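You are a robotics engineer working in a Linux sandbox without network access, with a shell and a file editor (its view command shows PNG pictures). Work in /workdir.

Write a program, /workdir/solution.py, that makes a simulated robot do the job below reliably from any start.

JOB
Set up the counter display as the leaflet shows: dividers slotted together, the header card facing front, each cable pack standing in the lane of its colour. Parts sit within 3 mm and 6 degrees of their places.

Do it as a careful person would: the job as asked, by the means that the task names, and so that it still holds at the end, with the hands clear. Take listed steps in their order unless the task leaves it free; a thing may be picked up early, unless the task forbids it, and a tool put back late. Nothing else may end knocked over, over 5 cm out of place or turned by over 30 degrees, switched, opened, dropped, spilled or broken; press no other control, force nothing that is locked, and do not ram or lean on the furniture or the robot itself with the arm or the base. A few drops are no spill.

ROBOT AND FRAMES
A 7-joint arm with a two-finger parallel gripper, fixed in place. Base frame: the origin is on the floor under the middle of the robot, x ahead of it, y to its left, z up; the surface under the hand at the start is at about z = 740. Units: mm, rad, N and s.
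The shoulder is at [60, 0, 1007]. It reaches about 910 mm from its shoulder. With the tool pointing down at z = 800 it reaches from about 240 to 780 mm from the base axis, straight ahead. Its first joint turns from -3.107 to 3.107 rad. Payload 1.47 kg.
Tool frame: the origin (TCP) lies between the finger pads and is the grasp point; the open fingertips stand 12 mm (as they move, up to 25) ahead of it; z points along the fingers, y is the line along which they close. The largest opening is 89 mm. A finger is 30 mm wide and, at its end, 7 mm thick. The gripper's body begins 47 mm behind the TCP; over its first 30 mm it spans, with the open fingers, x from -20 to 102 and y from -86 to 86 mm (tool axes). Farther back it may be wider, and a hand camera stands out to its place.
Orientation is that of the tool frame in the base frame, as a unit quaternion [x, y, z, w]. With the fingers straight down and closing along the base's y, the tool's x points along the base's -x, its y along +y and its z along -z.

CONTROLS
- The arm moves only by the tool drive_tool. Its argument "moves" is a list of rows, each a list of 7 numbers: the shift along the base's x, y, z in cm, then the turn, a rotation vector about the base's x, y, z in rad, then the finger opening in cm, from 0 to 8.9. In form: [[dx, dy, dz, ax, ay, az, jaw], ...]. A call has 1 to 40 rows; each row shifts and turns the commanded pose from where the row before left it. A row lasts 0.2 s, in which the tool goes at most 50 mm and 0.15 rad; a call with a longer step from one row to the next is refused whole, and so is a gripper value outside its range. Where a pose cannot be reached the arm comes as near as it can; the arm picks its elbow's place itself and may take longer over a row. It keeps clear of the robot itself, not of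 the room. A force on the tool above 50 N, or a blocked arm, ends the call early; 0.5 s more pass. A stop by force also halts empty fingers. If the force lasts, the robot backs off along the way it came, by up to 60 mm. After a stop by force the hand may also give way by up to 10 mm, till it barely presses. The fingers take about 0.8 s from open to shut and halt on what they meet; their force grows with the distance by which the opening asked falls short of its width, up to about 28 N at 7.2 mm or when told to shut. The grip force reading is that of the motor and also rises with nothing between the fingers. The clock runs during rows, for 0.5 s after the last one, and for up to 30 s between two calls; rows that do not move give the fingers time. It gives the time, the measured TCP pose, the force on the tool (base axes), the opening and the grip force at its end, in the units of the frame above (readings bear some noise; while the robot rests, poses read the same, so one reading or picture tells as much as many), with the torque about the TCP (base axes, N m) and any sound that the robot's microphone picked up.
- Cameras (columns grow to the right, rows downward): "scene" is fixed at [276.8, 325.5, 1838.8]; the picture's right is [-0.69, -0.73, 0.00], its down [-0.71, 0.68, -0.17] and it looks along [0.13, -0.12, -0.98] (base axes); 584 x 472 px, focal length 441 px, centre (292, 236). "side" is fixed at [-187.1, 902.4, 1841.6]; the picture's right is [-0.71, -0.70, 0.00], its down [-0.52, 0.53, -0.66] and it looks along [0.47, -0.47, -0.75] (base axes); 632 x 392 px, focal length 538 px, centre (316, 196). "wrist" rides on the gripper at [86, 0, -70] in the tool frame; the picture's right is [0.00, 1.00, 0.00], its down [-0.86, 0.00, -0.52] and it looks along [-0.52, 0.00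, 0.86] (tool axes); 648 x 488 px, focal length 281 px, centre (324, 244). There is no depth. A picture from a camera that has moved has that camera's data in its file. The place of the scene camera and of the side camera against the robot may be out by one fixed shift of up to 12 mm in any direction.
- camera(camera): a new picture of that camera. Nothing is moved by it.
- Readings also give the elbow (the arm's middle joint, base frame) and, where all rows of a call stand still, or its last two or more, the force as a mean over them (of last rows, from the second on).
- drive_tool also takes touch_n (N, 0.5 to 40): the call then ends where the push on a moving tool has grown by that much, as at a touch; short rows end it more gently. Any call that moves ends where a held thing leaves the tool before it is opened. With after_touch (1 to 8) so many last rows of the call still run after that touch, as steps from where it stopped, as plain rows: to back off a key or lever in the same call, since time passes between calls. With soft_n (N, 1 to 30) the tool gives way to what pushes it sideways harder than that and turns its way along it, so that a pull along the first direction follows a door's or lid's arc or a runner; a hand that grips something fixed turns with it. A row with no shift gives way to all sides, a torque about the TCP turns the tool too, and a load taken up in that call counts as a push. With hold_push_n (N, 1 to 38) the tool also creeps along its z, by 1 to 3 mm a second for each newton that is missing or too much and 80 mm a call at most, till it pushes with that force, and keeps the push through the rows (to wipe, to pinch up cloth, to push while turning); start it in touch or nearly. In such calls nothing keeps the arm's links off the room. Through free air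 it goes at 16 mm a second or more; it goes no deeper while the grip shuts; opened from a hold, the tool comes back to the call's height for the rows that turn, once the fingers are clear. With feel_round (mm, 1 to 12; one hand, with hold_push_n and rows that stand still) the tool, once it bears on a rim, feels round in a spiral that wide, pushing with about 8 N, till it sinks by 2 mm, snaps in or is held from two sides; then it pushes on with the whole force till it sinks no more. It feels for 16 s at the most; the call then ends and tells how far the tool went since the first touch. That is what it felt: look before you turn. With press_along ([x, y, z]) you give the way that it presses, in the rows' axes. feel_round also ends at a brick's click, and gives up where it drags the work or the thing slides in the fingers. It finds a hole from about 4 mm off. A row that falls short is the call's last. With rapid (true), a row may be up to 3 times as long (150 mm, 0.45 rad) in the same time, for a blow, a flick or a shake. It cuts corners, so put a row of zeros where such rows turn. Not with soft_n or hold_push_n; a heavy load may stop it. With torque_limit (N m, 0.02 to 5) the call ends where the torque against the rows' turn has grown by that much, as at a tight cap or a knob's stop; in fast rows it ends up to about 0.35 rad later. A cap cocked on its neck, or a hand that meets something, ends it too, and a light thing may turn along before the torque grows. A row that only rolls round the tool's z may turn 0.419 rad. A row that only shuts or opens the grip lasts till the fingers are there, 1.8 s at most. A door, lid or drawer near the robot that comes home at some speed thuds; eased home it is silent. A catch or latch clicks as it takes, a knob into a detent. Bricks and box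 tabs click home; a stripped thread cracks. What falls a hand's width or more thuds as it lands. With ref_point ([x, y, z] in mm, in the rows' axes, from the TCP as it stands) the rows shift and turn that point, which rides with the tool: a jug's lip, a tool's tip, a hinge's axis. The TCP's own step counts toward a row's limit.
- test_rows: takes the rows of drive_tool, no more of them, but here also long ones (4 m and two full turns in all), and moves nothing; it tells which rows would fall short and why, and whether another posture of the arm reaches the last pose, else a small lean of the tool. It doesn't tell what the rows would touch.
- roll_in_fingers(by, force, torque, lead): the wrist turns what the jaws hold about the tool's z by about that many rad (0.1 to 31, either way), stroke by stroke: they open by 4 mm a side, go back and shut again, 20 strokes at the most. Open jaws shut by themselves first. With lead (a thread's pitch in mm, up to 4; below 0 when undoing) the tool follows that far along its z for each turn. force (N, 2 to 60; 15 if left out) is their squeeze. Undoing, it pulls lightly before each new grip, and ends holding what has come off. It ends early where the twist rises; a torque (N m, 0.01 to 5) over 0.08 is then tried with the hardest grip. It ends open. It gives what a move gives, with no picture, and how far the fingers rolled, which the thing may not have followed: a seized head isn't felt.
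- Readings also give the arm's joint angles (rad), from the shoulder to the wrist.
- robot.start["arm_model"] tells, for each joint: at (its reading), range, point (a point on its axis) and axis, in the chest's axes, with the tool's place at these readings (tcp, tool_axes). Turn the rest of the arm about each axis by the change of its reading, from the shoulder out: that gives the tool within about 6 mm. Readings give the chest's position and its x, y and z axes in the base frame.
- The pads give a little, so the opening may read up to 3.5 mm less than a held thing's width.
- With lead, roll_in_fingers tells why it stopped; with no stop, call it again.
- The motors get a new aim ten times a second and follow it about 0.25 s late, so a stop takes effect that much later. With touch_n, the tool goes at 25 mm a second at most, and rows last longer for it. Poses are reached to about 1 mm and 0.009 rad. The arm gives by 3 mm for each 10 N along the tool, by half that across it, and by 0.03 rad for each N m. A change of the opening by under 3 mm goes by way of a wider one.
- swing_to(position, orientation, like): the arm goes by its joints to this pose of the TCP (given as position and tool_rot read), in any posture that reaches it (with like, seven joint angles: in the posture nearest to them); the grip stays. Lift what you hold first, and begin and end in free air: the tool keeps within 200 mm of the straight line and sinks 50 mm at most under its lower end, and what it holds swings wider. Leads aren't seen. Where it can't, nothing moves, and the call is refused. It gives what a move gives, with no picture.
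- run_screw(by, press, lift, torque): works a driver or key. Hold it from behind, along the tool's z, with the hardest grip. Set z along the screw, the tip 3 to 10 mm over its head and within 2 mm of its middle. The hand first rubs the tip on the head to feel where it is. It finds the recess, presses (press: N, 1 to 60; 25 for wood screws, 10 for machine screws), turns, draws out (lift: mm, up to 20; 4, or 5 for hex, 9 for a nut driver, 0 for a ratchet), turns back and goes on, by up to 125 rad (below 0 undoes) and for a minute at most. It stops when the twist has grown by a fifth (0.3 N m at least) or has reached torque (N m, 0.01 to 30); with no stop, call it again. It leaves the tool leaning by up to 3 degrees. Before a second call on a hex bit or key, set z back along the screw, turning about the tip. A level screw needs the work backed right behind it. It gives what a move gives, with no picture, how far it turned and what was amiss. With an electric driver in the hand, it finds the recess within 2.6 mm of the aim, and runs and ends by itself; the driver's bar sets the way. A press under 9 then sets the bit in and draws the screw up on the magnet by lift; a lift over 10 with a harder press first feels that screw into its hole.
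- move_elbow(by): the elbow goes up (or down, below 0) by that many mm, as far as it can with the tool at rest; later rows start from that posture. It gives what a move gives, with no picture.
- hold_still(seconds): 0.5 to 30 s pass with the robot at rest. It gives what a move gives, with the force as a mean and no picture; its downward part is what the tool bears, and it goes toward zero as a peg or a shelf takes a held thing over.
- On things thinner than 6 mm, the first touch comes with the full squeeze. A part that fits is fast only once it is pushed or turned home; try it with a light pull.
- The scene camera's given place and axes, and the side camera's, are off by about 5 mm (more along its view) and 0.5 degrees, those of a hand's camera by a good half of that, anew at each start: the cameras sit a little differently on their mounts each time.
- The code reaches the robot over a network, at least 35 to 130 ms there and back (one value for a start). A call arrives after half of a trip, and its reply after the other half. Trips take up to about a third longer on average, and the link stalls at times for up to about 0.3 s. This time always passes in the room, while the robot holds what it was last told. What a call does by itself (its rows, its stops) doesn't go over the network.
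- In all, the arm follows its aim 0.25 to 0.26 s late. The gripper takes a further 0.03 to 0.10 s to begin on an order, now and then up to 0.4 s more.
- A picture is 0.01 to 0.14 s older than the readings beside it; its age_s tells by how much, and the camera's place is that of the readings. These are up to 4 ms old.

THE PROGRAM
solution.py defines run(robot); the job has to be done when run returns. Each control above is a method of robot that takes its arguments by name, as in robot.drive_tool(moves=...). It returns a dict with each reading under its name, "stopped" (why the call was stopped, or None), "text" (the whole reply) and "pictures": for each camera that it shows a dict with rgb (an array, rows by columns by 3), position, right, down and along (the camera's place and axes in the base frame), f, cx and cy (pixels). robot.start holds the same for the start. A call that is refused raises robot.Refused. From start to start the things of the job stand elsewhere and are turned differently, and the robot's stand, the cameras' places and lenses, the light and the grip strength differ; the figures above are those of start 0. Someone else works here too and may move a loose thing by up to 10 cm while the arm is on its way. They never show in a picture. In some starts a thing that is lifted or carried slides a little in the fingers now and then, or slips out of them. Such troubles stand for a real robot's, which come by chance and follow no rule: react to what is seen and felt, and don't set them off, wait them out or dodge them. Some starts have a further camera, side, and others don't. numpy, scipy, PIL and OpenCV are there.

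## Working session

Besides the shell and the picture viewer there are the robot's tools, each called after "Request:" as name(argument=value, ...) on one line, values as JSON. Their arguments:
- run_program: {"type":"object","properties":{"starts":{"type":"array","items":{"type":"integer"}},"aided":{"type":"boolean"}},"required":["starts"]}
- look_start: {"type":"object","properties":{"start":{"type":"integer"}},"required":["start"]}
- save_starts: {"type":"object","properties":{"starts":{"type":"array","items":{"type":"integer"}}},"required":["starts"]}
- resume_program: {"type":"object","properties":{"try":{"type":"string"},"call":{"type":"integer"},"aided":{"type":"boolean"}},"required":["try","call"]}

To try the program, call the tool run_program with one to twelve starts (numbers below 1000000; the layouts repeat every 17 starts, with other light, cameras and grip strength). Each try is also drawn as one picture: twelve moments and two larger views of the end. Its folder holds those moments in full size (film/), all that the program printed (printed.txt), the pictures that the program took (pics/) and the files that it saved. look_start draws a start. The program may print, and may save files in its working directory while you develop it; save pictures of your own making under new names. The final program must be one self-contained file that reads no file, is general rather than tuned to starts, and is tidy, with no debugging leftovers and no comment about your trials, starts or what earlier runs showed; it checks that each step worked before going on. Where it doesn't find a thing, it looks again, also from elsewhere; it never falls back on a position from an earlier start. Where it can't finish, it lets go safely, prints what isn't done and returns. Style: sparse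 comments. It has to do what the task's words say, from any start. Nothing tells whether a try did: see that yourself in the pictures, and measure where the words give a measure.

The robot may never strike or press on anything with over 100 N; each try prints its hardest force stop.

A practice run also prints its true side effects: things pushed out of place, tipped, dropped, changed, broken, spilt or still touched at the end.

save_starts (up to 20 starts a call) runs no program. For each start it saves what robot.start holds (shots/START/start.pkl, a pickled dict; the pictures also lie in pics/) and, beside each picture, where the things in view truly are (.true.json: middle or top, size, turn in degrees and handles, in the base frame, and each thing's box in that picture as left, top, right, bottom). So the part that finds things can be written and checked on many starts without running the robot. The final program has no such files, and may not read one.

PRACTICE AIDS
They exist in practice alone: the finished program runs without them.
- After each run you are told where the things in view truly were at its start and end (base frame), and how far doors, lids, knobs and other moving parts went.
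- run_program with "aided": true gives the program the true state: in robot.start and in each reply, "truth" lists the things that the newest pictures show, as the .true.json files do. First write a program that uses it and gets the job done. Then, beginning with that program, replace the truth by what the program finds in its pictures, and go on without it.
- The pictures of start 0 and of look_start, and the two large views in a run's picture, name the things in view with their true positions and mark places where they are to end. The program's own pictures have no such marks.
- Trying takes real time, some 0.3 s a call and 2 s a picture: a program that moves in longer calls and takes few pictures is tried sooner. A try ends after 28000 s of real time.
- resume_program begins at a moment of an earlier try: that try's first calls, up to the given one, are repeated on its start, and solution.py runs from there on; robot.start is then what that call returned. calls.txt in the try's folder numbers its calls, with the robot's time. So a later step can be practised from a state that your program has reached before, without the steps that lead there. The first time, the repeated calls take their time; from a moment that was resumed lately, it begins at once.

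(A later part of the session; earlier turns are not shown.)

```bash
cd /workdir && cat dev/p4_arm.py dev/p5_plan.py
```

```text
# Motion: the empty hand swings by the joints at a safe height; parts are carried low, in short hops.

CRUISE = 1075.0


def stretch(T):
    """Shoulder-to-wrist distance that a tool pose needs; the arm has 648 mm."""
    r = apply(T, (0, 0, -247)) - SHOULDER
    along = r @ T[:3, 2]
    return np.hypot(along, np.linalg.norm(r - along * T[:3, 2]) - 76)


def outward(T):
    angle = azimuth(T[:3, 3])
    return np.array([np.cos(angle), np.sin(angle), 0])


def cramp(T):
    """How far the wrist is inside the circle where the elbow swings out behind the robot."""
    return max(290 - radius(apply(T, (0, 0, -247))), 0)


def within_reach(T):
    while stretch(T) > 625 and radius(T[:3, 3]) > 300:
        T = shifted(T, -5 * outward(T))
    return shifted(T, cramp(T) * outward(T))


def way_up(T, height=CRUISE):
    """Poses from T to a height: straight up as far as the arm easily goes, then aslant."""
    while T[2, 3] < min(height, CRUISE - min(2 * cramp(T), 90)) and stretch(shifted(T, 5 * UP)) < 643:
        T = shifted(T, 5 * UP)
    return [T, within_reach(shifted(T, max(height - T[2, 3], 0) * UP))]


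def way_out(T, pose):
    """The shift that takes the hand off a part: mainly upward if that stands, else straight back."""
    way = UP - T[2, 1] * T[:3, 1] - max(1 + 2.4 * T[2, 2], 0) * T[:3, 2]
    return 45 * way / np.linalg.norm(way) if stands(pose) else -65 * T[:3, 2]


class Chain:
    """The arm's kinematics, to choose postures with the elbow up and the joints off their ends."""

    def __init__(self, start, tool):
        model, chest = start["arm_model"], np.eye(4)
        chest[:3] = np.transpose([*start["chest axes"], start["chest position"]])
        self.tool, self.at, self.range = tool, np.array(model["at"]), np.transpose(model["range"])
        self.points, self.axes = apply(chest, model["point"]), np.array(model["axis"]) @ chest[:3, :3].T

    def links(self, joints):
        moves = [frame(point, axis * angle) @ frame(-point)
                 for point, axis, angle in zip(self.points, self.axes, joints - self.at)]
        return list(itertools.accumulate(moves, np.matmul))

    def forward(self, joints):
        return self.links(joints)[-1] @ self.tool

    def posture(self, goal):
        def errors(q):
            strain = np.maximum(np.abs(q - self.range.mean(0)) - np.ptp(self.range, axis=0) / 2 + 0.4, 0)
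            return np.concatenate([twist(inv(goal) @ self.forward(q)) * (1, 1, 1, 300, 300, 300),
                                   (q[2], 0.3 * q[4]), 6 * strain])
        angle = azimuth(apply(goal, (0, 0, -200)))
        guess = (angle, 0.1, 0, 1.7, 0, 1.3, np.clip(wrap(angle - heading_of(goal)), -2.8, 2.8))
        return least_squares(errors, guess, ftol=1e-4, max_nfev=60).x

    def forearm(self, joints):
        links = self.links(joints)
        return np.linspace(*(apply(links[k], self.points[k]) for k in (3, 5)), 8)

    def strain(self, goal, things):
        """A cost for a twisted arm on the way down to a pose; inf if it cannot get there or would hit something."""
        low, high = (self.posture(pose) for pose in (goal, way_up(goal)[1]))
        forearm = self.forearm(low)
        if (np.abs(twist(inv(goal) @ self.forward(low)) * (1, 1, 1, 300, 300, 300)).max() > 3
                or (np.abs(low - self.range.mean(0)) > np.ptp(self.range, axis=0) / 2 - 0.12).any()
                or min(forearm[:, 2].min() - TABLE, *(thing.gap(forearm) for thing in things)) < 62):
            return np.inf
        return 10 * max(abs(low[2]) - 0.5, abs(high[2]) - 0.5, 0) + 6 * max(np.abs(high - low).max() - 1.2, 0)


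class Arm:
    """`pose` is where the tool is, `aim` where it was last sent."""

    def __init__(self, robot):
        self.robot = robot
        self.take(robot.start)
        self.chain = Chain(robot.start, self.pose)
        self.aim, self.jaw = self.pose, OPEN

    def take(self, reply):
        self.pose = frame(reply["position"], Rotation.from_quat(reply["tool_rot"]).as_rotvec())
        self.force, self.torque = np.array(reply["contact_force"]), np.array(reply["wrist_torque"])
        self.opening, self.joints = reply["grip_width"], np.array(reply["joint angles"])
        self.stopped = reply["stopped"]
        if self.stopped and "left the tool" in self.stopped:
            self.aim = self.pose
            raise Slip("the part slipped out")
        return not self.stopped

    def line(self, *goals, step=25.0, **options):
        """Straight moves through some poses; tells whether they ran to their end."""
        poses = [self.aim]
        for goal in goals:
            start, move = poses[-1], twist(inv(poses[-1]) @ goal)
            count = int(np.ceil(max(np.linalg.norm(move[:3]) / step, np.linalg.norm(move[3:]) / 0.1) - 1e-6))
            poses += [between(start, goal, (k + 1) / count) for k in range(count)]
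        rows = [[*map(float, (b - a)[:3, 3] / 10), *map(float, turn_of(b @ inv(a))), self.jaw / 10]
                for a, b in zip(poses, poses[1:])]
        self.aim = poses[-1]
        for first in range(0, len(rows), 40):
            if not self.take(self.robot.drive_tool(moves=rows[first:first + 40], **options)):
                self.aim = self.pose
                return False
        if np.linalg.norm((self.pose - self.aim)[:3, 3]) > 14:
            self.aim = self.pose
            return False
        return True

    def glide(self, *goals, **options):
        """Straight moves through free air; where the joints run out high up, it swings the rest."""
        if not self.line(*goals, **options):
            if self.stopped or min(self.pose[2, 3], goals[-1][2, 3]) < TABLE + 200:
                raise Trouble(f"the arm did not get there ({self.stopped or 'out of reach'})")
            self.swing(self.hops(goals[-1], 0.3))

    def hops(self, goal, stride, settle=None):
        """Poses with postures along the joints' way to a goal; `settle` sets the height of those between."""
        def not_lower(T):
            return shifted(T, max(min(goal[2, 3], self.pose[2, 3]) - T[2, 3], 0) * UP)

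        end = self.chain.posture(goal)
        count = int(np.abs((end - self.joints) * (1, 1, 0.7, 1, 0.5, 1, 0.22)).max() // stride) + 1
        passed = np.linspace(self.joints, end, count + 1)[1:-1]
        return [((settle or not_lower)(self.chain.forward(joints)), joints) for joints in passed] + [(goal, end)]

    def swing(self, hops):
        for pose, joints in hops:
            try:
                went = self.take(self.robot.swing_to(
                    position=pose[:3, 3].tolist(), orientation=Rotation.from_matrix(pose[:3, :3]).as_quat().tolist(),
                    like=np.clip(joints, *self.chain.range).tolist()))
            except self.robot.Refused:
                went = self.line(pose)
            self.aim = pose if went else self.pose
            if not went:
                raise Trouble(f"the arm did not get there ({self.stopped or 'out of reach'})")

    def rise(self):
        if self.aim[2, 3] < CRUISE - 6:
            self.glide(*way_up(self.aim))

    def go(self, goal, step=16.0, **options):
        """To any pose, by way of the safe height."""
        self.rise()
        above, gate = way_up(goal)
        self.swing(self.hops(gate, 1.3))
        self.glide(above, goal, step=step, **options)

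    def nudge(self, goal, gain, **options):
        """Moves by what the readings lack to a goal: fully in height, by a share otherwise."""
        turned = frame(turn=gain * turn_of(goal @ inv(self.pose))) @ self.aim
        turned[:3, 3] = self.aim[:3, 3] + (goal - self.pose)[:3, 3] * (gain, gain, 1)
        return self.line(turned, **options)

    def trim(self, goal, points, within):
        """Nudges the tool till these points of it are where they would be at the goal."""
        for _ in range(5):
            if np.abs(apply(self.pose, points) - apply(goal, points))[:, :2].max() < within:
                break
            if not self.nudge(goal, 0.8, step=3, touch_n=4):
                break

    def feel_down(self, goal, stride, force, torque):
        """Comes straight down to a pose in short moves; tells whether nothing bore on the tool."""
        rest = self.force, self.torque
        for height in np.arange((self.pose - goal)[2, 3] - stride, -stride, -stride):
            went = self.nudge(shifted(goal, max(height, 0) * UP), 0.5, step=1.5, touch_n=12 if stride < 4 else force)
            if not went or (self.force - rest[0])[2] > force or np.linalg.norm(self.torque - rest[1]) > torque:
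                return False
        return True

    def feel_round(self):
        """Bears lightly on a rim and feels round for the opening in it."""
        still = [[0, 0, 0, 0, 0, 0, self.jaw / 10]] * 2
        self.take(self.robot.drive_tool(moves=still, hold_push_n=5, feel_round=4, press_along=[0, 0, -1]))
        self.aim = self.pose

    def press_along(self, shift):
        """Moves level while it bears down lightly."""
        self.line(shifted(self.aim, shift), step=5, hold_push_n=6, press_along=[0, 0, -1])
        self.aim = self.pose

    def grip(self, opening):
        self.jaw = float(opening)
        self.take(self.robot.drive_tool(moves=[[0, 0, 0, 0, 0, 0, self.jaw / 10]]))

    def holding(self):
        self.grip(self.jaw)
        return self.opening > self.jaw + 1.5


# Planning: which part to take, how to hold it and which way round to set it down.

@dataclass(eq=False)
class Place:
    """Where a part is to go: in the frame of a base or, with none, on the table. Those of the leaflet have a name."""
    kind: Kind
    paint: str
    base: Thing
    seat: np.ndarray
    name: str = ""
    turns: tuple = (0.0, np.pi)
    cost: float = 0.0
    part: Thing = None

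    def pose(self, turn=0.0):
        return (self.base.pose @ self.seat if self.base else self.seat) @ upright(0, 0, 0, turn)

    def holds(self, part):
        """Whether a part sits here within the job's limits, with a margin."""
        errors = [twist(inv(self.pose(turn) @ self.kind.pivot) @ part.pose @ self.kind.pivot) for turn in self.turns]
        margin = 0.86 if part.handled < 3 else 0.97
        return self.takes(part) and any(max(np.linalg.norm(e[:3]) / 3, np.linalg.norm(e[3:]) / rad(6)) < margin
                                        for e in errors)

    def takes(self, part):
        return (part.kind, part.paint) == (self.kind, self.paint)


@dataclass(eq=False)
class Grip:
    """A way to hold a part: the tool's pose in its frame, its width there and the openings to come and leave with."""
    tool: np.ndarray
    width: float
    jaws: tuple
    cost: float
    by_edges: bool = False


@dataclass(eq=False)
class Plan:
    place: Place
    part: Thing
    grip: Grip
    turn: float = 0.0
    early: float = 0.0

    @property
    def final(self):
        return bool(self.place.name)

    @property
    def pick(self):
        return self.part.pose @ self.grip.tool

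    @property
    def goal(self):
        return self.place.pose(self.turn)

    @property
    def drop(self):
        return shifted(self.goal @ self.grip.tool, self.early * UP)

    @property
    def way_in(self):
        return way_out(self.pick, self.part.pose)


def plate_grip(kind, tilt):
    """Tool pose on a plate's top edge, with the pads' hold above its middle so that it hangs level."""
    depth = {LONG: 23, SHORT: 19, CARD: 30}[kind]
    T = hand((0, 0, 0), 0, tilt)
    if kind is not CARD:
        depth = min(depth * np.cos(tilt) ** 0.5, 28 - 15 * abs(np.sin(tilt)))
    touching = apply(T, grid(range(-14, 15, 2), [0], range(-35, 0, 2)))
    off = touching[touching[:, 2] < depth, 0].mean()
    return shifted(T, (-off, 0, kind.size[2] - depth)) @ frame((0, 0, -tip_ahead(3)))


def both_ways(grips):
    return grips + [replace(grip, tool=HALF_TURN @ grip.tool) for grip in grips]


def top_grips(kind):
    """Grips from above, with which a part goes into the stand: a pack by its tab, a plate by its faces."""
    if kind is PACK:
        return both_ways([
            Grip(hand((0, 0, max(level, 82 + 15 * abs(np.sin(tilt)))), -np.pi / 2, tilt) @ frame((0, 0, -tip_ahead(40))),
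                 40, (jaw, 46), 12 * abs(tilt - rad(-11)) + cost)
            for tilt in rad([-11, 0, -20, 12, 24]) for level, jaw, cost in ((0, 52, 0), (0, 46, 2), (95, 46, 8))])
    best = rad(20 if kind is LONG else 10)
    return both_ways([Grip(plate_grip(kind, tilt), 3, (16, 10), 10 * abs(tilt - best))
                      for tilt in rad(np.arange(10, 66, 5))])


def any_grips(kind):
    """Grips from all sides, to move a part that has fallen or stands badly."""
    if kind is PACK:
        return [Grip(hand((0, 0, height), heading, tilt) @ frame((0, 0, depth - tip_ahead(width))),
                     width, (width + room, width + 10), (10 - depth) / 3 + (14 - room) / 3 + abs(height - 50) / 8)
                for heading, width in zip(rad([0, 90, 180, 270]), (30, 48, 30, 48))
                for tilt in rad(range(-165, 181, 15))
                for height, depth, room in grid((50, 70, 28, 8), (10, 2, -5), (14, 7))]
    length, _, height = kind.size
    grips = []
    for quarter, (along, across) in enumerate([(length, height), (height, length)] * 2):
        edge = kind.pivot @ frame(turn=(0, quarter * np.pi / 2, 0)) @ frame((0, 0, across / 2 - height))
        grips += [Grip(edge @ shifted(plate_grip(kind, tilt), (off, 0, 0)), 3, (16, 10), abs(off) / 15 + 2 * abs(tilt))
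                  for tilt in rad(range(-60, 61, 15)) for off in np.linspace(-1, 1, 5) * (along / 2 - 14)]
    if kind is not CARD:
        grips += [Grip(frame((off, 0, height / 2), (np.pi / 2, 0, 0)) @ upright(0, 0, 1.5 - tip_ahead(height), roll),
                       height, (height + 7, height + 8), 3 + abs(off) / 15, True)
                  for roll in (0, np.pi) for off in np.linspace(-1, 1, 9) * (length / 2 - 12)]
    if kind is SHORT:
        grips += [Grip(hand((0, 0, level), np.pi / 2, tilt) @ frame((0, 0, depth - tip_ahead(length))),
                       length, (OPEN, OPEN), 5 - depth / 10)
                  for level, tilt, depth in grid((16, 38), rad(range(-165, 181, 15)), (10, 4))]
    return both_ways(grips)


def presses(part):
    """The shut fingertips on the middle of a lying part, to drag it."""
    grips = []
    for heading, tilt in grid(rad(range(0, 360, 45)), rad([0, 20, 40])):
        tool = hand(part.middle + 60 * UP, heading, tilt) @ frame((0, 0, -tip_ahead(0)))
        fall = min(first_hit(part.kind.boxes, part.pose, tip, -UP)
                   for tip in apply(tool, grid((-15, 0, 15), (-7, 7), [tip_ahead(0)])))
        if fall < np.inf:
            grips.append(Grip(inv(part.pose) @ shifted(tool, -fall * UP), 0, (0, 0), 5 * tilt))
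    return grips


def release_height(place, grip):
    """A short divider is let go early, before the fingers meet the long one."""
    if place.kind is not SHORT or not place.name:
        return 0.0
    points = apply(grip.tool, edge_points(finger_boxes(3)[:1], 1.0)[0])
    return max(SHORT.size[2] + 2 - points[np.abs(points[:, 0]) < 3.5, 2].min(initial=np.inf), 0)


def awkwardness(tool, way):
    """A cost for poses near the end of the arm's reach or leaning away from it; inf if beyond."""
    reach = max(stretch(shifted(tool, shift)) for shift in (0, way, 60 * UP))
    if reach > 641 or tool[2, 2] > 0.1 or np.linalg.norm(apply(tool, (0, 0, -247)) - SHOULDER) < 225:
        return np.inf
    lean = max(-tool[:3, 2] @ outward(tool), 0)
    roll = abs(wrap(azimuth(tool[:3, 3]) - heading_of(tool)))
    return max(reach - 615, 0) / 12 + cramp(tool) / 15 + 6 * lean + 0.3 * roll + 4 * max(tool[2, 2] + 0.7, 0)


def crowding(tool, way, opening, things):
    """A cost for small gaps between the hand and its surroundings on its way from a pose; inf if it hits."""
    boxes = hand_boxes(opening)
    outer = apply(tool, np.vstack([*map(corners, boxes)]))
    rooms = [outer[:, 2].min() - TABLE]
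    steps = [way * share for share in (0, 0.25, 0.55)] + [way + up * UP for up in (0, 25, 60, 100, 150)]
    for thing in things:
        if rooms[-1] < -1:
            break
        local = apply(inv(tool), np.vstack([thing.hull - step for step in steps]))
        local = local[(np.abs(local[:, :2]) < 125).all(1) & (local[:, 2] < 45)]
        if len(local):
            rooms.append(min(gap(boxes, np.eye(4), local), thing.gap(outer)))
    return np.inf if min(rooms) < -1 else 0.15 * (np.maximum(8 - np.array(rooms), 0) ** 2).sum()


def choose(places, parts, grips, things, chain, failed, suits=lambda part, place, turn: True):
    """The best way to bring one of the parts to one of the places, or None; it shuns tool poses that failed."""
    def unease(tool, pose):
        errors = [twist(inv(pose) @ tool) / (12, 12, 12, 0.3, 0.3, 0.3) for pose in failed]
        failures = sum(np.exp(-error @ error) for error in errors)
        return awkwardness(tool, way_out(tool, pose)) + (6 * failures if failures < 1.3 else np.inf)

    picks = []
    for part, grip in itertools.product(parts, grips):
        tool = part.pose @ grip.tool
        cost = grip.cost + unease(tool, part.pose)
        if cost < np.inf and grip.width not in part.barred:
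            picks.append((cost + crowding(tool, way_out(tool, part.pose), grip.jaws[0], things), part, grip))
    best, least = None, np.inf
    for first, part, grip in sorted(picks, key=lambda pick: pick[0]):
        if first >= least:
            break
        others, strain = [thing for thing in things if thing is not part], None
        plans = [Plan(place, part, grip, turn, release_height(place, grip))
                 for place in places if place.takes(part) and first + place.cost < least for turn in place.turns]
        costs = [first + plan.place.cost + unease(plan.drop, plan.goal) for plan in plans]
        for cost, plan in sorted(zip(costs, plans), key=lambda option: option[0]):
            if cost + (strain or 0) < least:
                cost += crowding(plan.drop, way_out(plan.drop, plan.goal), grip.jaws[1],
                                 others + [replace(part, pose=plan.goal)])
            if cost + (strain or 0) < least:
                strain = chain.strain(plan.pick, things) if strain is None else strain
                cost += strain + chain.strain(plan.drop, others)
                if cost < least and suits(part, plan.place, plan.turn):
                    best, least = plan, cost
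    return best


def perches(part, things, table):
    """Lists of places to set a part down for a new grip, each nearer to upright than the next; last, to drag it to."""
    kind, others = part.kind, [thing for thing in things if thing is not part and thing.kind is not LABEL]

    def laid(*turn):
        T = frame(turn=turn) @ inv(kind.pivot)
        return shifted(T, -kind.lowest(T) * UP)

    def free(base, seats, **options):
        places = [Place(kind, part.paint, base, seat, **options) for seat in seats]
        for place in places:
            pose = place.pose()
            room = min(thing.gap(apply(pose, kind.hull)) for thing in others if thing is not base)
            distances = np.linalg.norm(pose[:3, 3] - part.middle) + radius(pose[:3, 3])
            place.cost = np.inf if room < 4 else 30 / room + distances / 100 + 3 * bool(base and base.kind is STAND)
        return [place for place in places if place.cost < np.inf]

    def on_table(attitudes, yaws):
        spots, size = [], max(kind.size) / 2
        for spot in sorted(table_points(table, 8, size + 25), key=lambda spot: np.linalg.norm(spot - part.middle)):
            if (330 < radius(spot) < 660 and len(spots) < 16
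                    and all(np.linalg.norm(spot - other) > 70 for other in spots)
                    and min(thing.gap(spot[None]) for thing in others) > size + 10):
                spots.append(spot)
        return free(None, [upright(*spot, azimuth(spot) + yaw) @ T for spot in spots for yaw in yaws for T in attitudes])

    def in_grooves(attitudes):
        places = []
        for base, T in itertools.product([thing for thing in others if thing.kind in GROOVES], attitudes):
            end = max(base.kind.size[0] / 2 - 8 - apply(T, kind.hull)[:, 0].max(), 0)
            places += free(base, [shifted(T, (x, y, FLOOR - base.kind.foot))
                                  for x, y in grid(np.unique(np.linspace(-end, end, 5)), GROOVES[base.kind])])
        return places

    def along_table():
        inland, seats = table_points(table, 4, 50), []
        least = min(min(thing.gap(part.hull) for thing in others), 4) - 1
        for angle in rad(range(0, 360, 20)):
            for length in range(10, 250, 10):
                shift = length * np.array([np.cos(angle), np.sin(angle), 0])
                if min(thing.gap(part.hull + shift) for thing in others) < least:
                    break
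                if length % 60 == 0 and np.linalg.norm((inland - part.middle - shift)[:, :2], axis=1).min() < 10:
                    seats.append(kind.levelled(shifted(part.pose, shift), 0))
        return free(None, seats, turns=(0.0,))

    flat, on_side = upright(0, 0, 0, -np.pi / 2) @ laid(np.pi / 2, 0, 0), laid(0, -np.pi / 2, 0)
    if kind is PACK:
        lists = [on_table([np.eye(4)], rad(range(0, 180, 30))), on_table([flat, on_side], rad([-45, 0, 45]))]
    else:
        lists = [in_grooves([np.eye(4)]), in_grooves([on_side, HALF_TURN @ on_side]),
                 on_table([flat] * (kind is not CARD), rad([-45, 0, 45, 90]))]
    return lists + [along_table() if part.lying else []]


def detour(part, homes, things, table, chain, failed):
    """A plan that takes a part to a perch; if possible, to one from which it can go on to a better one or home."""
    *lists, drags = perches(part, things, table)
    grips = any_grips(part.kind)
    ladder = [(homes, top_grips(part.kind)), *((places, grips) for places in lists), (drags, presses(part))]

    @cache
    def leads_on(part, place, turn):
        moved = replace(part, pose=place.pose(turn), barred=())
        after = [moved if thing is part else thing for thing in things]
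        better = itertools.takewhile(lambda rung: place not in rung[0], ladder)
        return any(choose(places, [moved], grips, after, chain, failed) for places, grips in better)

    for test in ([leads_on], []):
        for places, grips in ladder[1:]:
            if places and (plan := choose(places, [part], grips, things, chain, failed, *test)):
                return plan
    return None


def steps(stand, lanes):
    """The leaflet's steps, each a list of places."""
    def place(name, kind, paint, x, y, yaw=0.0, **options):
        return Place(kind, paint, stand, upright(x, y, FLOOR, yaw), name, **options)

    return [[place("long divider", LONG, "white", 0, MIDLINE)],
            [place(f"short divider at {x} mm", SHORT, "white", x, MIDLINE, np.pi / 2) for x in CROSSINGS],
            [place("header card", CARD, "green", 0, CARD_SLOT, turns=(0.0,))],
            *([place(f"{colour} pack, {row} row", PACK, colour, x, y) for x, colour in zip(LANES, lanes)]
              for row, y in zip(("back", "front"), ROWS))]
```

```bash
cd /workdir && cat dev/p6_job.py
```

```text
# The job.

NEEDED = [(RACK, "wood", 1), (LONG, "white", 1), (SHORT, "white", 3), (CARD, "green", 1),
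          *((PACK, colour, 2) for colour in COLOURS)]
SWEEPS = [(540, 90, range(-50, 101, 25)), (370, -90, range(85, -66, -25)),
          (440, 90, range(-62, 100, 25)), (620, -90, range(88, -63, -25))]
PATIENCE, TRIES = 12, 14
LOOKOUT, ALL_ROUND = 965.0, rad([-135, -45, 45, 135])
HOVER, ENTERED = 72.0, 32.0
FEELERS = [(0, 0), (0, 0), (0, 0), (1.2, 0), (-1.2, 0), (0, 1.2), (0, -1.2), (2.2, 0), (-2.2, 0), (0, 0)]


class Job:
    def __init__(self, robot):
        self.robot, self.arm = robot, Arm(robot)
        self.lens = Lens(robot.start["pictures"]["wrist"], self.arm.pose)
        self.stand = self.table = self.plan = self.hold = self.spot = None
        self.things, self.lost, self.steps, self.failed = [], [], [], []

    @property
    def places(self):
        return [place for step in self.steps for place in step]

    @property
    def loose(self):
        placed = [place.part for place in self.places]
        return [thing for thing in self.things if thing.kind in PARTS and thing not in placed]

    def assign(self, place, part):
        self.stand.riders = [rider for rider in self.stand.riders if rider is not place.part] + [part] * bool(part)
        place.part = part

    # Looking

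    def look(self):
        picture = self.robot.camera(camera="wrist")["pictures"]["wrist"]
        return View(picture, self.arm.pose, self.arm.opening, self.lens)

    def look_from(self, pose):
        while crowding(within_reach(pose), UP, OPEN, self.things) > 1:
            pose = shifted(pose, 30 * UP)
        self.arm.jaw = OPEN
        self.arm.go(within_reach(pose))
        return self.look()

    def tour(self, poses):
        """Views from those of some poses that the arm gets to."""
        views = []
        for pose in poses:
            with suppress(Trouble):
                views.append(self.look_from(pose))
        return views or [self.look()]

    def sweep(self, r, turn, angles):
        return self.tour(self.lens.aimed(polar(r, a, TABLE), a + rad(turn), rad(25), 460) for a in rad(angles))

    def look_around(self, target, headings, height=LOOKOUT):
        distance = (height - self.lens.aimed(target, 0, 0, 1)[2, 3]) / self.lens.mount[2, 2]
        rolls = np.clip(np.sort(wrap(azimuth(target) - headings)), -2.8, 2.8)
        return self.tour(self.lens.aimed(target, azimuth(target) - roll, 0, distance) for roll in rolls)

    def take_stock(self):
        """Sweeps the table till the stand and all parts are found."""
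        views = []
        for sweep in SWEEPS:
            views += self.sweep(*sweep)
            if not self.stand:
                self.lens.set_balance(views)
                self.find_stand(views)
            if self.stand and sweep is not SWEEPS[0] and self.find_parts(views):
                self.table = bare_table(views, self.things)
                self.things += leaflets(self.table, self.things)
                return
        raise Trouble("not all parts were found" if self.stand else "the stand was not found")

    def find_stand(self, views):
        """The stand is the dark box with four coloured labels; it also serves to calibrate the camera."""
        for _, box in search(views, STAND, "dark", []):
            close = self.look_around(box.middle, box.front + rad([0, 90, 180, 270])) if radius(box.middle) > 280 else []
            for pose in (box.pose, box.pose @ HALF_TURN) if close else ():
                stand = replace(box, pose=pose)
                calibrate(self.lens, close, stand)
                lanes, clearness = read_labels(close, stand.pose)
                if clearness > 0.15:
                    stand.riders = [Thing(LABEL, c, stand.pose @ frame((x, FRONT, 0))) for x, c in zip(LANES, lanes)]
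                    calibrate(self.lens, close + views, stand)
                    self.stand, self.things, self.steps = stand, [stand, *stand.riders], steps(stand, lanes)
                    return
                self.lens.mount = self.lens.given

    def find_parts(self, views):
        """Adds the parts that are not known yet; tells whether all are now."""
        complete = True
        for kind, paint, count in NEEDED:
            missing = count - sum((t.kind, t.paint) == (kind, paint) for t in self.things)
            if missing:
                found = [thing for score, thing in search(views, kind, paint, self.things) if score > 0.13][:missing]
                self.things += found + [Thing(HOLDER, "wood", card.pose) for card in found if kind is CARD]
                complete &= len(found) == missing
        return complete

    def follow_stand(self, views):
        """Keeps up with small shifts of the stand; tells whether it is still seen there."""
        pose, share = fit(views, self.stand, self.things, ON_TABLE)
        if share > 0.3:
            self.stand.move(pose)
        return share > 0.3

    def find_stand_again(self):
        old = self.stand.pose
        views = self.look_around(self.stand.middle, azimuth(old[:3, 3]) + ALL_ROUND, CRUISE)
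        for sweep in SWEEPS:
            for _, pose in [(0, old), *sightings(views, STAND, "dark", [])]:
                for turn in (np.eye(4), HALF_TURN):
                    self.stand.move(pose @ turn)
                    self.stand.move(fit(views, self.stand, self.things, ON_TABLE, (14, 8))[0])
                    if read_labels(views, self.stand.pose)[1] > 0.15 and self.follow_stand(views):
                        return
            self.stand.move(old)
            views += self.sweep(*sweep)
        raise Trouble("the stand was not found again")

    def find_again(self, part, views):
        """Finds a part that has fallen or been moved: in these views or in sweeps, then from close by."""
        covered = any(not other.standing and other.gap(part.hull) < 10 for other in self.loose)
        for sweep in SWEEPS:
            pose, score = locate(views, part, self.things, self.table)
            if score > 0.2:
                seen = replace(part, pose=pose)
                height = max(seen.hull[:, 2].max() + 60, LOOKOUT)
                close = self.look_around(seen.middle, azimuth(seen.middle) + ALL_ROUND, height)
                pose, score = locate(close, seen, self.things, self.table, 50)
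            if score > 0.4 or covered:
                part.pose = pose if score > 0.4 else part.pose
                self.lost.remove(part)
                self.things.append(part)
                return
            views = views + self.sweep(*sweep)
        raise Trouble(f"the {part} was not found again")

    def lose(self, part):
        self.things.remove(part)
        self.lost.append(part)

    def review(self, spot):
        """Looks round a spot and finds again whatever is no longer where it was."""
        views = self.look_around(spot * (1, 1, 0) + TABLE * UP, azimuth(spot) + ALL_ROUND, CRUISE - 40)
        near = [thing for thing in (self.stand, *self.loose) if np.linalg.norm((thing.middle - spot)[:2]) < 220]
        doubt = self.stand in near and not self.follow_stand(views)
        for part in list(self.lost):
            self.find_again(part, views)
        if doubt and not self.follow_stand(views):
            self.find_stand_again()
        for part in self.loose:
            if part in near:
                pose, share = measure(views, part, self.things)
                if share > 0.45:
                    part.pose = pose
                else:
                    self.lose(part)
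                    self.find_again(part, views)

    # Handling

    def approach(self, plan):
        """Measures a standing part from close by; a poor fit is passed only after a look from all round."""
        part = plan.part
        side = -part.pose[:3, 1]
        if part.kind is not CARD and side @ outward(part.pose) > 0:
            side = -side
        aside = {PACK: 0, CARD: 60}.get(part.kind, 40)
        view = self.look_from(shifted(plan.pick, 80 * UP + aside * side))
        pose, share = measure([view], part, self.things)
        part.doubted = share < 0.5 and not part.doubted
        if part.doubted:
            raise Trouble(f"the {part} is not where it was")
        if share >= 0.5:
            part.pose = pose

    def reach(self, plan):
        """Feels its way down to where the hand begins its way in to a part."""
        self.arm.jaw = plan.grip.jaws[0]
        self.arm.go(shifted(plan.pick, plan.way_in), step=5, touch_n=6)
        self.arm.trim(shifted(plan.pick, plan.way_in), [(0, 0, 25)], 0.8)

    def grasp(self, plan):
        arm, part, grip = self.arm, plan.part, plan.grip
        if part.standing and plan.final:
            self.approach(plan)
            arm.grip(grip.jaws[0])
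            arm.glide(shifted(plan.pick, 1.6 * plan.way_in), shifted(plan.pick, plan.way_in), step=12)
        else:
            self.reach(plan)
        stop = plan.pick @ frame((0, 0, -7 * grip.by_edges))
        if went := arm.line(stop, step=5 if part.standing else 2.5, touch_n=4):
            arm.trim(stop, [(0, 0, 25)], 0.8)
            if grip.by_edges:
                arm.line(arm.aim @ frame((0, 0, 12)), step=0.6, touch_n=3)
            arm.grip(max(grip.width - 12, 0))
        if not (went and max(0.5 * grip.width, grip.width - 5) < arm.opening < grip.width + 2):
            arm.grip(grip.jaws[0])
            arm.line(shifted(plan.pick, plan.way_in), step=5, touch_n=8)
            raise Trouble(f"the {part} was not gripped" if went else f"the hand met something near the {part}")
        # The pads square the part up and centre it; in their plane it stays as it was.
        off = twist(inv(arm.pose) @ plan.pick) * (1, 0, 1, 0, 1, 0)
        self.plan, self.hold = plan, frame(off[:3], off[3:]) @ inv(grip.tool)

    def see_hold(self, view, slack, slides, least=0.0):
        """Measures how the held part sits in the fingers, where it may have slid down; small changes are passed over."""
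        part = replace(self.plan.part, pose=self.arm.pose @ self.hold)
        others = [thing for thing in self.things if thing is not self.plan.part]
        pose, share = fit_from([view], part, others, slack, [shifted(part.pose, -slide * UP) for slide in slides])
        if share > (0.6 if least else 0.3) and np.linalg.norm((pose - part.pose)[:3, 3]) > least:
            self.hold = inv(self.arm.pose) @ pose

    def carry(self, goal):
        """Takes the held part above a tool pose, no higher than it needs to clear what is in the way."""
        arm, part = self.arm, self.plan.part
        arm.glide(shifted(arm.aim, 30 * UP), step=8)
        if self.plan.grip.by_edges:
            self.see_hold(self.look(), (2, 3, 0.5, 0.005, 0.005, 0.04), (0, -3, 3))
        points = np.vstack([apply(self.hold, part.kind.hull), *map(corners, hand_boxes(arm.opening))])

        def raised(T):
            return within_reach(shifted(T, (level - apply(T, points)[:, 2].min()) * UP))

        for level in TABLE + np.array([80, 130, 205, 285]):
            first, hops = raised(arm.aim), arm.hops(raised(goal), 0.3, raised)
            route = [first] + [pose for pose, _ in hops]
            swept = np.vstack([apply(between(a, b, share), points)
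                               for a, b in zip(route, route[1:]) for share in (0, 0.25, 0.5, 0.75, 1)])
            if min(thing.gap(swept) for thing in self.things if thing is not part) > 18:
                break
        arm.glide(way_up(arm.aim, first[2, 3])[0], first, step=16)
        arm.swing(hops)

    def take_aim(self, plan):
        """Sees how the part hangs and where the stand is; gives the tool pose that seats the part."""
        if plan.final:
            view = self.look()
            if plan.part.kind is PACK:
                self.see_hold(view, (0.7, 2, 4, 0.05, 0.01, 0.03), (0, 5, 10, 15), 3)
            part = replace(plan.part, pose=self.arm.pose @ self.hold)
            others = [thing for thing in self.things if thing is not plan.part] + [part]
            if part.kind in (LONG, SHORT):
                # A held divider lies in the tool's middle plane, so any offset seen is the camera's.
                pose, share = fit([view], part, others, (0, 0.5, 0, 0, 0, 0), (4, 2, 2))
                if share > 0.5:
                    self.lens.mount = shifted(self.lens.mount, (part.pose - pose)[:3, 3] @ self.arm.pose[:3, :3])
            pose, share = fit([view], self.stand, others, ON_TABLE)
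            if share < 0.2:
                raise Trouble("the stand is not where it was")
            self.stand.move(pose)
        return plan.goal @ inv(self.hold)

    def set_down(self, plan):
        arm, kind, base = self.arm, plan.part.kind, plan.place.base
        half = kind.size[0] / 2
        stride, force, torque = (20, 3, 1) if kind is PACK else (2.5, 4, 0.2)
        ahead = -45 * self.stand.pose[:3, 1] * (kind is PACK and plan.final)
        self.carry(shifted(plan.goal @ inv(self.hold), ahead))
        goal = self.take_aim(plan)
        arm.glide(way_up(goal, arm.aim[2, 3])[0], shifted(goal, HOVER * UP), step=16)
        # It counts as down when it is lower than anything that it can catch on; it may have slid in the fingers.
        down = max(plan.early + 2.5, 15 if kind is SHORT or (base and base.kind is RACK) else 28)
        along = 0.0
        for across, turn in FEELERS:
            goal = self.take_aim(plan) @ self.hold @ upright(along, across, 0, turn / half) @ inv(self.hold)
            arm.trim(shifted(goal, HOVER * UP), apply(self.hold, [(-half, 0, 0), (half, 0, 0)]), 0.5)
            if arm.feel_down(shifted(goal, ENTERED * UP), stride, force, torque):
                arm.line(shifted(arm.aim, ((plan.early or -4) - ENTERED) * UP), step=1.2, touch_n=5)
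            if base and base is not self.stand and (arm.pose - goal)[2, 3] > down:
                arm.feel_round()
            if (arm.pose - goal)[2, 3] < down:
                plan.part.pose = plan.goal
                return self.release()
            along += 0.8 * np.clip(arm.torque @ (goal @ self.hold)[:3, 1] / 0.15, -1, 1) * plan.final
            arm.glide(shifted(arm.aim, (HOVER - (arm.pose - goal)[2, 3]) * UP), step=8)
        raise Trouble(f"the {plan.part} does not go in")

    def release(self):
        arm, jaw, self.plan = self.arm, self.plan.grip.jaws[1], None
        arm.grip(jaw)
        arm.glide(shifted(arm.aim, way_out(arm.aim, arm.aim @ self.hold)), step=8)
        arm.rise()

    def drag(self, plan):
        arm, part = self.arm, plan.part
        self.reach(plan)
        arm.line(shifted(plan.pick, 8 * UP), step=5, touch_n=3)
        arm.line(shifted(arm.aim, -16 * UP), step=1.5, touch_n=3)
        arm.press_along(((plan.goal @ part.kind.pivot)[:3, 3] - part.middle) * (1, 1, 0))
        part.pose = plan.goal
        arm.rise()

    def move(self, plan):
        """Carries out a plan, and keeps in mind where and with which grip it fails."""
        part = plan.part
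        part.handled += 1
        try:
            if plan.grip.width:
                self.grasp(plan)
                self.set_down(plan)
            else:
                self.drag(plan)
        except Trouble as why:
            self.spot = self.arm.pose[:3, 3]
            if not isinstance(why, Slip):
                self.failed.append(plan.drop if self.plan else plan.pick)
                if not (self.plan or part.standing):
                    part.barred += (plan.grip.width,)
            raise
        for thing in self.things:
            thing.barred = ()

    def set_aside(self, part):
        """Moves a part to where it can be gripped better; tells whether there was a way."""
        homes = [place for place in self.places if not place.part]
        plan = detour(part, homes, self.things, self.table, self.arm.chain, self.failed)
        if plan:
            self.move(plan)
            self.review(part.middle)
        return bool(plan)

    def bring(self, places):
        """One move toward filling these places; parts that lie astray on the stand go first."""
        for place, part in itertools.product(places, self.loose):
            if place.holds(part):
                return self.assign(place, part)
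        loose = [part for part in self.loose if part.handled < PATIENCE]
        astray = [part for part in loose
                  if (np.abs(apply(inv(self.stand.pose), part.hull)[:, :2]) < (122, 48)).all(1).any()]
        wanted = [part for part in loose if any(place.takes(part) for place in places)]
        near = [part for part in loose if part.handled < 2 and part not in wanted
                and any(part.gap(other.hull) < 40 for other in wanted)]

        def unblocked(part, place, turn):
            column = np.vstack([apply(shifted(place.pose(), up * UP), part.kind.hull) for up in range(0, 60, 6)])
            return all(other.gap(column) > 0 for other in astray if other is not part)

        for parts in (astray, wanted, near):
            plan = choose(places, [part for part in parts if part in wanted], top_grips(places[0].kind),
                          self.things, self.arm.chain, self.failed, unblocked)
            if plan:
                self.move(plan)
                return self.assign(plan.place, plan.part)
            if any(self.set_aside(part) for part in parts):
                return
        self.failed.clear()
        for part in wanted:
            self.spot, part.barred = part.middle, ()
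        raise Trouble(f"there is no way to bring the {places[0].name}")

    def inspect(self, places):
        """Looks at the parts in these places and reopens those that are off."""
        self.spot, dividers = self.stand.middle, places[0].paint == "white"
        headings = self.stand.front + rad([-40, 140 if dividers else 40])
        views = self.look_around(self.stand.middle + 35 * UP, headings, LOOKOUT + 15)
        if not self.follow_stand(views):
            raise Trouble("the stand is not where it was")
        for place in places:
            part = place.part
            slack = (2, 2, 0, 0.03 * (part.kind is CARD), 0, 0.03)
            pose, share = fit(views, part, self.things, slack)
            if share < 0.5:
                starts = [shifted(part.pose, high * UP) for high in (5, 15, 25, 35)]
                raised, better = fit_from(views, part, self.things, (2, 2, 3, 0.03, 0.03, 0.03), starts)
                pose, share = (raised, better) if better > share + 0.15 else (pose, share)
            part.pose = righted(views, part, pose)
            if share < 0.25 or not place.holds(part):
                self.assign(place, None)
            if share < 0.25:
                self.lose(part)
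        if self.lost:
            raise Trouble(f"the {self.lost[0]} is not in its place")

    def withdraw(self):
        """Puts back what the hand holds and lifts it clear."""
        arm = self.arm
        with suppress(Trouble):
            if self.plan and arm.holding():
                part = self.plan.part
                rest = next((t for t in self.things if t.kind in GROOVES and t.gap(part.hull) < -5), None)
                origin = Place(part.kind, part.paint, rest, inv(rest.pose) @ part.pose if rest else part.pose)
                self.set_down(Plan(origin, part, self.plan.grip))
        with suppress(Trouble):
            if self.plan and arm.holding():
                arm.line(shifted(arm.aim, (TABLE - arm.aim[2, 3]) * UP), step=4, touch_n=4)
        if self.plan:
            part, held = self.plan.part, arm.pose @ self.hold
            if held[:3, 0] @ part.pose[:3, 0] < 0.8:
                part.pose = held
            self.lose(part)
            self.release()
        arm.rise()

    def fill(self, steps):
        """Does the last of these steps, and what has come undone of the others."""
        shown = [place for step in steps for place in step if (place.paint == "white") == (steps[-1][0].paint == "white")]
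        self.spot, troubled = self.stand.middle, False
        for _ in range(TRIES):
            try:
                if troubled:
                    self.withdraw()
                    self.review(self.spot)
                troubled = False
                for step in steps:
                    while empty := [place for place in step if not place.part]:
                        self.bring(empty)
                self.inspect(shown)
                if all(place.part for place in shown):
                    return
            except Trouble as why:
                print(f"Trying again: {why}.")
                troubled = True
        raise Trouble("a step would not work")


def run(robot):
    job = Job(robot)
    try:
        job.take_stock()
        for count in range(len(job.steps)):
            job.fill(job.steps[:count + 1])
    except Trouble as why:
        print(f"Stopped: {why}.")
        with suppress(Trouble):
            job.withdraw()
    undone = [place.name for place in job.places if not place.part] if job.steps else ["everything"]
    print(f"Not done: {'; '.join(undone)}." if undone else "The display is set up.")
```

```bash
cd /workdir && cat dev/z_debug.py dev/replay.py dev/tr.sh dev/ed.py
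```

```text
import pickle, time, traceback
np.set_printoptions(precision=1, suppress=True, linewidth=200)
TR = []; LOG = []; ST = {}
OPT = dict(drops={}, most=4, steps=None, cap=1100, drag=0, moved=0, again=0, late=22, wall=1800, stand=0)
class Cut(BaseException): pass
def tr(*x): TR.append(f"{len(LOG)} " + ' '.join(f'{v:.2f}' if isinstance(v, float) else str(v) for v in x))
SN = {}
def snap():
    i = ST.pop('snap', 0)
    if i:
        j = ST['job']; rep = LOG[i - 1][2]
        SN[i] = dict(pic=rep['pictures']['wrist'], truth=rep.get('truth'), pose=j.arm.pose, opening=j.arm.opening, mount=j.lens.mount, given=j.lens.given, balance=j.lens.balance, things=[(t.kind.name, t.paint, j.arm.pose @ j.hold if h else t.pose.copy(), h) for t in j.things for h in [bool(j.plan) and t is j.plan.part]])
class Rec:
    def __init__(s, r): s.r, s.start, s.Refused = r, r.start, r.Refused
    def __getattr__(s, n):
        def f(**k):
            snap(); fake = False
            if len(LOG) > OPT['cap'] or time.time() - ST['t0'] > OPT['wall']: raise Cut
            if n == 'swing_to' and ST.get('drop') is not None:
                a = ST['job'].arm; way = np.array(k['position']) - a.pose[:3, 3]; c = max(int(np.linalg.norm(way) / 22), 1)
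                if ST['drop'] < c: n_, k = 'drive_tool', dict(moves=[[*map(float, way / c / 10), 0, 0, 0, a.jaw / 10]] * c); return getattr(s, n_)(**k)
                ST['drop'] -= c
            if n == 'drive_tool' and ST.get('drop') is not None:
                m = k['moves']
                if ST['drop'] < len(m):
                    d = ST['drop']; w = ST['job'].arm.opening / 10 + 0.5
                    k = dict(moves=m[:d] + [[*r[:6], w] for r in m[d:d + 3]]); fake = True; ST['drop'] = None
                else: ST['drop'] -= len(m)
            try: rep = getattr(s.r, n)(**k)
            except s.r.Refused as e: LOG.append((n, k, str(e))); tr('REFUSED', str(e)[:200]); raise
            if fake:
                rep = dict(s.r.drive_tool(moves=[[0, 0, 0, 0, 0, 0, m[0][6]]])); rep['stopped'] = 'practice: the held thing left the tool'
            LOG.append((n, k, rep))
            if n == 'camera': ST['snap'] = len(LOG)
            if rep.get('truth'): ST['truth'] = rep['truth']
            if rep.get('stopped'): tr('   stop:', rep['stopped'][:60], np.array(rep['contact_force']), np.array(rep['position']))
            if 'feel_round' in k: tr('  FEEL', [l for l in rep['text'].split('\n') if 'feel' in l or 'felt' in l][:2])
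            return rep
        return f
def deg6(T): t = twist(T); return np.concatenate([t[:3], np.degrees(t[3:])])
def spy(owner, name, say, before=None):
    old = owner[name] if isinstance(owner, dict) else getattr(owner, name)
    def new(*a, **k):
        if before: before(*a, **k)
        ST['d'] = ST.get('d', 0) + (name in ('fit_from', 'search', 'locate'))
        try: r = old(*a, **k)
        finally: ST['d'] -= name in ('fit_from', 'search', 'locate')
        if not ST['d'] and say: say(r, *a, **k)
        return r
    if isinstance(owner, dict): owner[name] = new
    else: setattr(owner, name, new)
def _fit(r, views, thing, *a, **k): tr('  fit', thing, float(r[1]), deg6(inv(thing.pose) @ r[0]))
def _loc(a, goal):
    j = ST['job']; return deg6(inv(goal @ j.hold) @ a.pose @ j.hold) if j.plan else deg6(inv(goal) @ a.pose)
def _state(t):
    c = [q for q in ST.get('truth') or [] if q['name'] == str(t)]; q = min(c, key=lambda q: np.linalg.norm(q['centre'] - t.middle), default=None)
    return (t.middle, 'up', (t.pose[2, :3] * 100).round(), 'TRUE', *((q['centre'] - t.middle, q['tilt']) if q else ()))
def _tilt(T): return round(np.degrees(np.arccos(np.clip(-T[2, 2], -1, 1))))
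def _carry(j, goal):
    p = OPT['drops'].get(j.plan.part.kind.name, 0) if id(j.plan.part) not in ST else OPT['again']
    if ST.get('n', 0) < OPT['most'] and ST['rng'].random() < p:
        ST[id(j.plan.part)] = 1; ST['n'] = ST.get('n', 0) + 1; ST['drop'] = int(ST['rng'].integers(3, OPT['late'])); tr('INJECT', ST['drop'])
def _plan(j, p):
    if p.final and p.part.standing and ('m', id(p.part)) not in ST and ST['rng'].random() < OPT['moved']:
        ST['m', id(p.part)] = 1
        for _ in range(50):
            a = ST['rng'].random() * 6.3; T = shifted(p.part.pose, ST['rng'].uniform(10, 100) * np.array([np.cos(a), np.sin(a), 0])) @ upright(0, 0, 0, ST['rng'].normal() * .3)
            if p.part.kind is PACK and min(t.gap(apply(T, PACK.hull)) for t in j.things if t is not p.part) > 15: tr('BELIEF', (T - p.part.pose)[:2, 3]); p.part.pose = T; break
    if p.final and 'stand' not in ST and ST['rng'].random() < OPT['stand']:
        for _ in range(80):
            a = ST['rng'].random() * 6.3; T = shifted(j.stand.pose, ST['rng'].uniform(10, 100) * np.array([np.cos(a), np.sin(a), 0])) @ upright(0, 0, 0, ST['rng'].normal() * .2)
            if radius(T[:3, 3]) > 380 and min(t.gap(apply(T, STAND.hull)) for t in j.things if t is not j.stand and t not in j.stand.riders) > 15: tr('BELIEF STAND', (T - j.stand.pose)[:2, 3]); j.stand.move(T); ST['stand'] = 1; break
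    tr('PLAN', p.place.name or 'aside ' + (p.place.base.kind.name if p.place.base else 'table'), '|', p.part, p.part.middle.round(), 'tilts', _tilt(p.pick), _tilt(p.drop), 'w', p.grip.width, 'to', (p.goal @ p.part.kind.pivot)[:3, 3].round(), p.goal[2, :3].round())
_detour = detour
def detour(part, homes, things, table, chain, failed):
    if part.lying and ('d', id(part)) not in ST:
        ST['d', id(part)] = 1
        if ST['rng'].random() < OPT['drag'] and (p := choose(perches(part, things, table)[-1], [part], presses(part), things, chain, failed)): tr('FORCED DRAG'); return p
    t0 = time.process_time(); p = _detour(part, homes, things, table, chain, failed); tr('detour' if p else 'NOPLAN', part, time.process_time() - t0); return p
_steps = steps
def steps(*a): s = _steps(*a); return [s[k] for k in OPT['steps']] if OPT['steps'] else s
G = globals()
spy(G, 'fit', _fit); spy(G, 'fit_from', _fit)
spy(G, 'search', lambda r, v, kind, paint, *a: tr('search', kind.name, paint, [(round(float(s), 2), *t.middle[:2].round().astype(int).tolist()) for s, t in r]))
spy(G, 'calibrate', lambda r, lens, v, st: tr('calib', lens.mount[:3, 3], st.pose[:3, 3], 'labels', read_labels(v[:4], st.pose)[1]))
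spy(G, 'locate', lambda r, v, t, *a: tr('LOCATE', t, len(v), float(r[1]), *_state(replace(t, pose=r[0]))))
spy(Job, 'move', None, _plan)
spy(Arm, 'press_along', lambda r, a, s: tr('  DRAGGED', s, a.pose[:3, 3], a.force))
spy(Arm, 'trim', lambda r, a, goal, *x: tr('  trim', _loc(a, goal)))
spy(Arm, 'feel_down', lambda r, a, goal, *x: tr('  down' if r else '  CATCH', _loc(a, goal), a.force, (a.torque * 100).round()))
spy(Job, 'grasp', lambda r, j, p: tr('  held', j.arm.opening, deg6(inv(p.pick) @ j.arm.pose)))
spy(Job, 'carry', lambda r, j, g: (ST.update(drop=None), tr('  carried', round(j.plan.part.kind.lowest(j.arm.pose @ j.hold) - TABLE))), _carry)
spy(Job, 'release', None, lambda j: tr('  seated', deg6(inv(j.plan.goal) @ j.arm.pose @ j.hold), 'w', j.arm.opening))
spy(Job, 'review', lambda r, j, s: [tr('REVIEW', t, *_state(t)) for t in j.loose if not t.standing])
spy(Job, 'inspect', lambda r, j, pl: [tr('INSPECT', p.name, bool(p.part), min((deg6(inv(p.pose(s) @ p.kind.pivot) @ t.pose @ p.kind.pivot) for s in p.turns), key=lambda e: abs(e[5]))) for p, t in ST['pl']], lambda j, pl: ST.update(pl=[(p, p.part) for p in pl]))
spy(Job, '__init__', lambda r, j, *a: ST.update(job=j))
_print = print
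def print(*a): tr('PRINT', *a); _print(*a)
_run = run
def run(robot):
    ST['t0'] = t0 = time.time(); ST['rng'] = np.random.default_rng(int(robot.start['pictures']['wrist']['rgb'].sum()))
    try: _run(Rec(robot))
    except Cut: print('CUT OFF')
    except BaseException: print(traceback.format_exc()[-700:])
    tr('time', time.time() - t0, time.process_time())
    open('trace.txt', 'w').write('\n'.join(TR) + '\n')
    snap(); pickle.dump((dict(robot.start), LOG, SN), open('rec.pkl', 'wb'))
"""replay(dir, upto): runs the try's own solution.py on its recorded replies; SN[call] = snapshots after each stand/part fit"""
import pickle,sys,os,copy,glob; sys.path.insert(0,'/workdir')
from mont import mont
def record(d): return pickle.load(open(glob.glob(f'/workdir/runs/{d}')[0]+'/rec.pkl','rb'))
def replay(d): return record(d)[2]
def deg6(T): t = twist(T); return np.concatenate([t[:3], np.degrees(t[3:])])
exec(open('/workdir/dev/load.py').read())
BY={k.name:k for k in globals().copy().values() if isinstance(k,Kind)}
def state(s):
    lens=Lens(s['pic'],s['pose']); lens.mount,lens.given,lens.balance=s['mount'],s['given'],s['balance']
    return View(s['pic'],s['pose'],s['opening'],lens),[Thing(BY[k],p,T) for k,p,T,h in s['things']]
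def show(SN,calls,cols=2,sc=1,out='/tmp/a.png',reach=2):
    ims=[]
    for c in calls:
        v,th=state(SN[c]); ims.append(draw(v,[t for t in th if t.paint!='wood'],th,reach,sc))
    mont(ims,out,cols,1)
def near(SN,c): return max(k for k in SN if k<=c)
def crops(items,cols=2,out='/tmp/a.png',size=(320,250),sc=2):
    """items: (dir, call, (x,y))"""
    ims=[]; last=None
    for d,c,(x,y) in items:
        if d!=last: SN=replay(d); last=d
        v,th=state(SN[near(SN,c)]); im=draw(v,[t for t in th if t.paint!='wood'],th,2,sc); ims.append(im[int(sc*y):int(sc*(y+size[1])),int(sc*x):int(sc*(x+size[0]))])
    mont(ims,out,cols,1)
def wire(v,pose,boxes,sc,im,col=(255,0,255)):
    for b in boxes:
        c=corners(b)
        for i in range(8):
            for j in range(i):
                if (c[i]!=c[j]).sum()==1:
                    p=((v.pixels(apply(pose,c[[i,j]]))+.5)*sc-.5).round().astype(int); cv2.line(im,tuple(p[0]),tuple(p[1]),col,1)
def around(v,point,size=(200,150),sc=2,wires=()):
    im=cv2.resize((255*np.clip(v.raw*v.lens.balance/255,0,1)**.8).astype(np.uint8),None,fx=sc,fy=sc,interpolation=cv2.INTER_CUBIC)
    for t in wires: wire(v,t.pose,t.kind.boxes,sc,im)
    x,y=np.clip(v.pixels(np.array(point,float))-np.array(size)/2,0,np.array([648,488])-size).astype(int)
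    return im[y*sc:(y+size[1])*sc,x*sc:(x+size[0])*sc]
#!/bin/sh
# tr.sh RUN FROM TO [all]
P="fit |search|calib|trim|down|carried|FEEL|detour|INJECT|practice"; [ -n "$4" ] && P="search|calib"
grep -vE "$P" /workdir/runs/$1/trace.txt | awk -v a=$2 -v b=$3 '$1>=a && $1<=b' | sed -e 's/stopped in row [0-9]*: //; s/the force on the tool changed by as much a*/touch/; s/ divider//g; s/  */ /g; s/Trying again: //' | cut -c1-160
def sub(p,*pairs):
    p='/workdir/dev/'+p; s=open(p).read()
    for a,b in pairs:
        assert s.count(a)==1,(p,a,s.count(a)); s=s.replace(a,b)
    open(p,'w').write(s)
```

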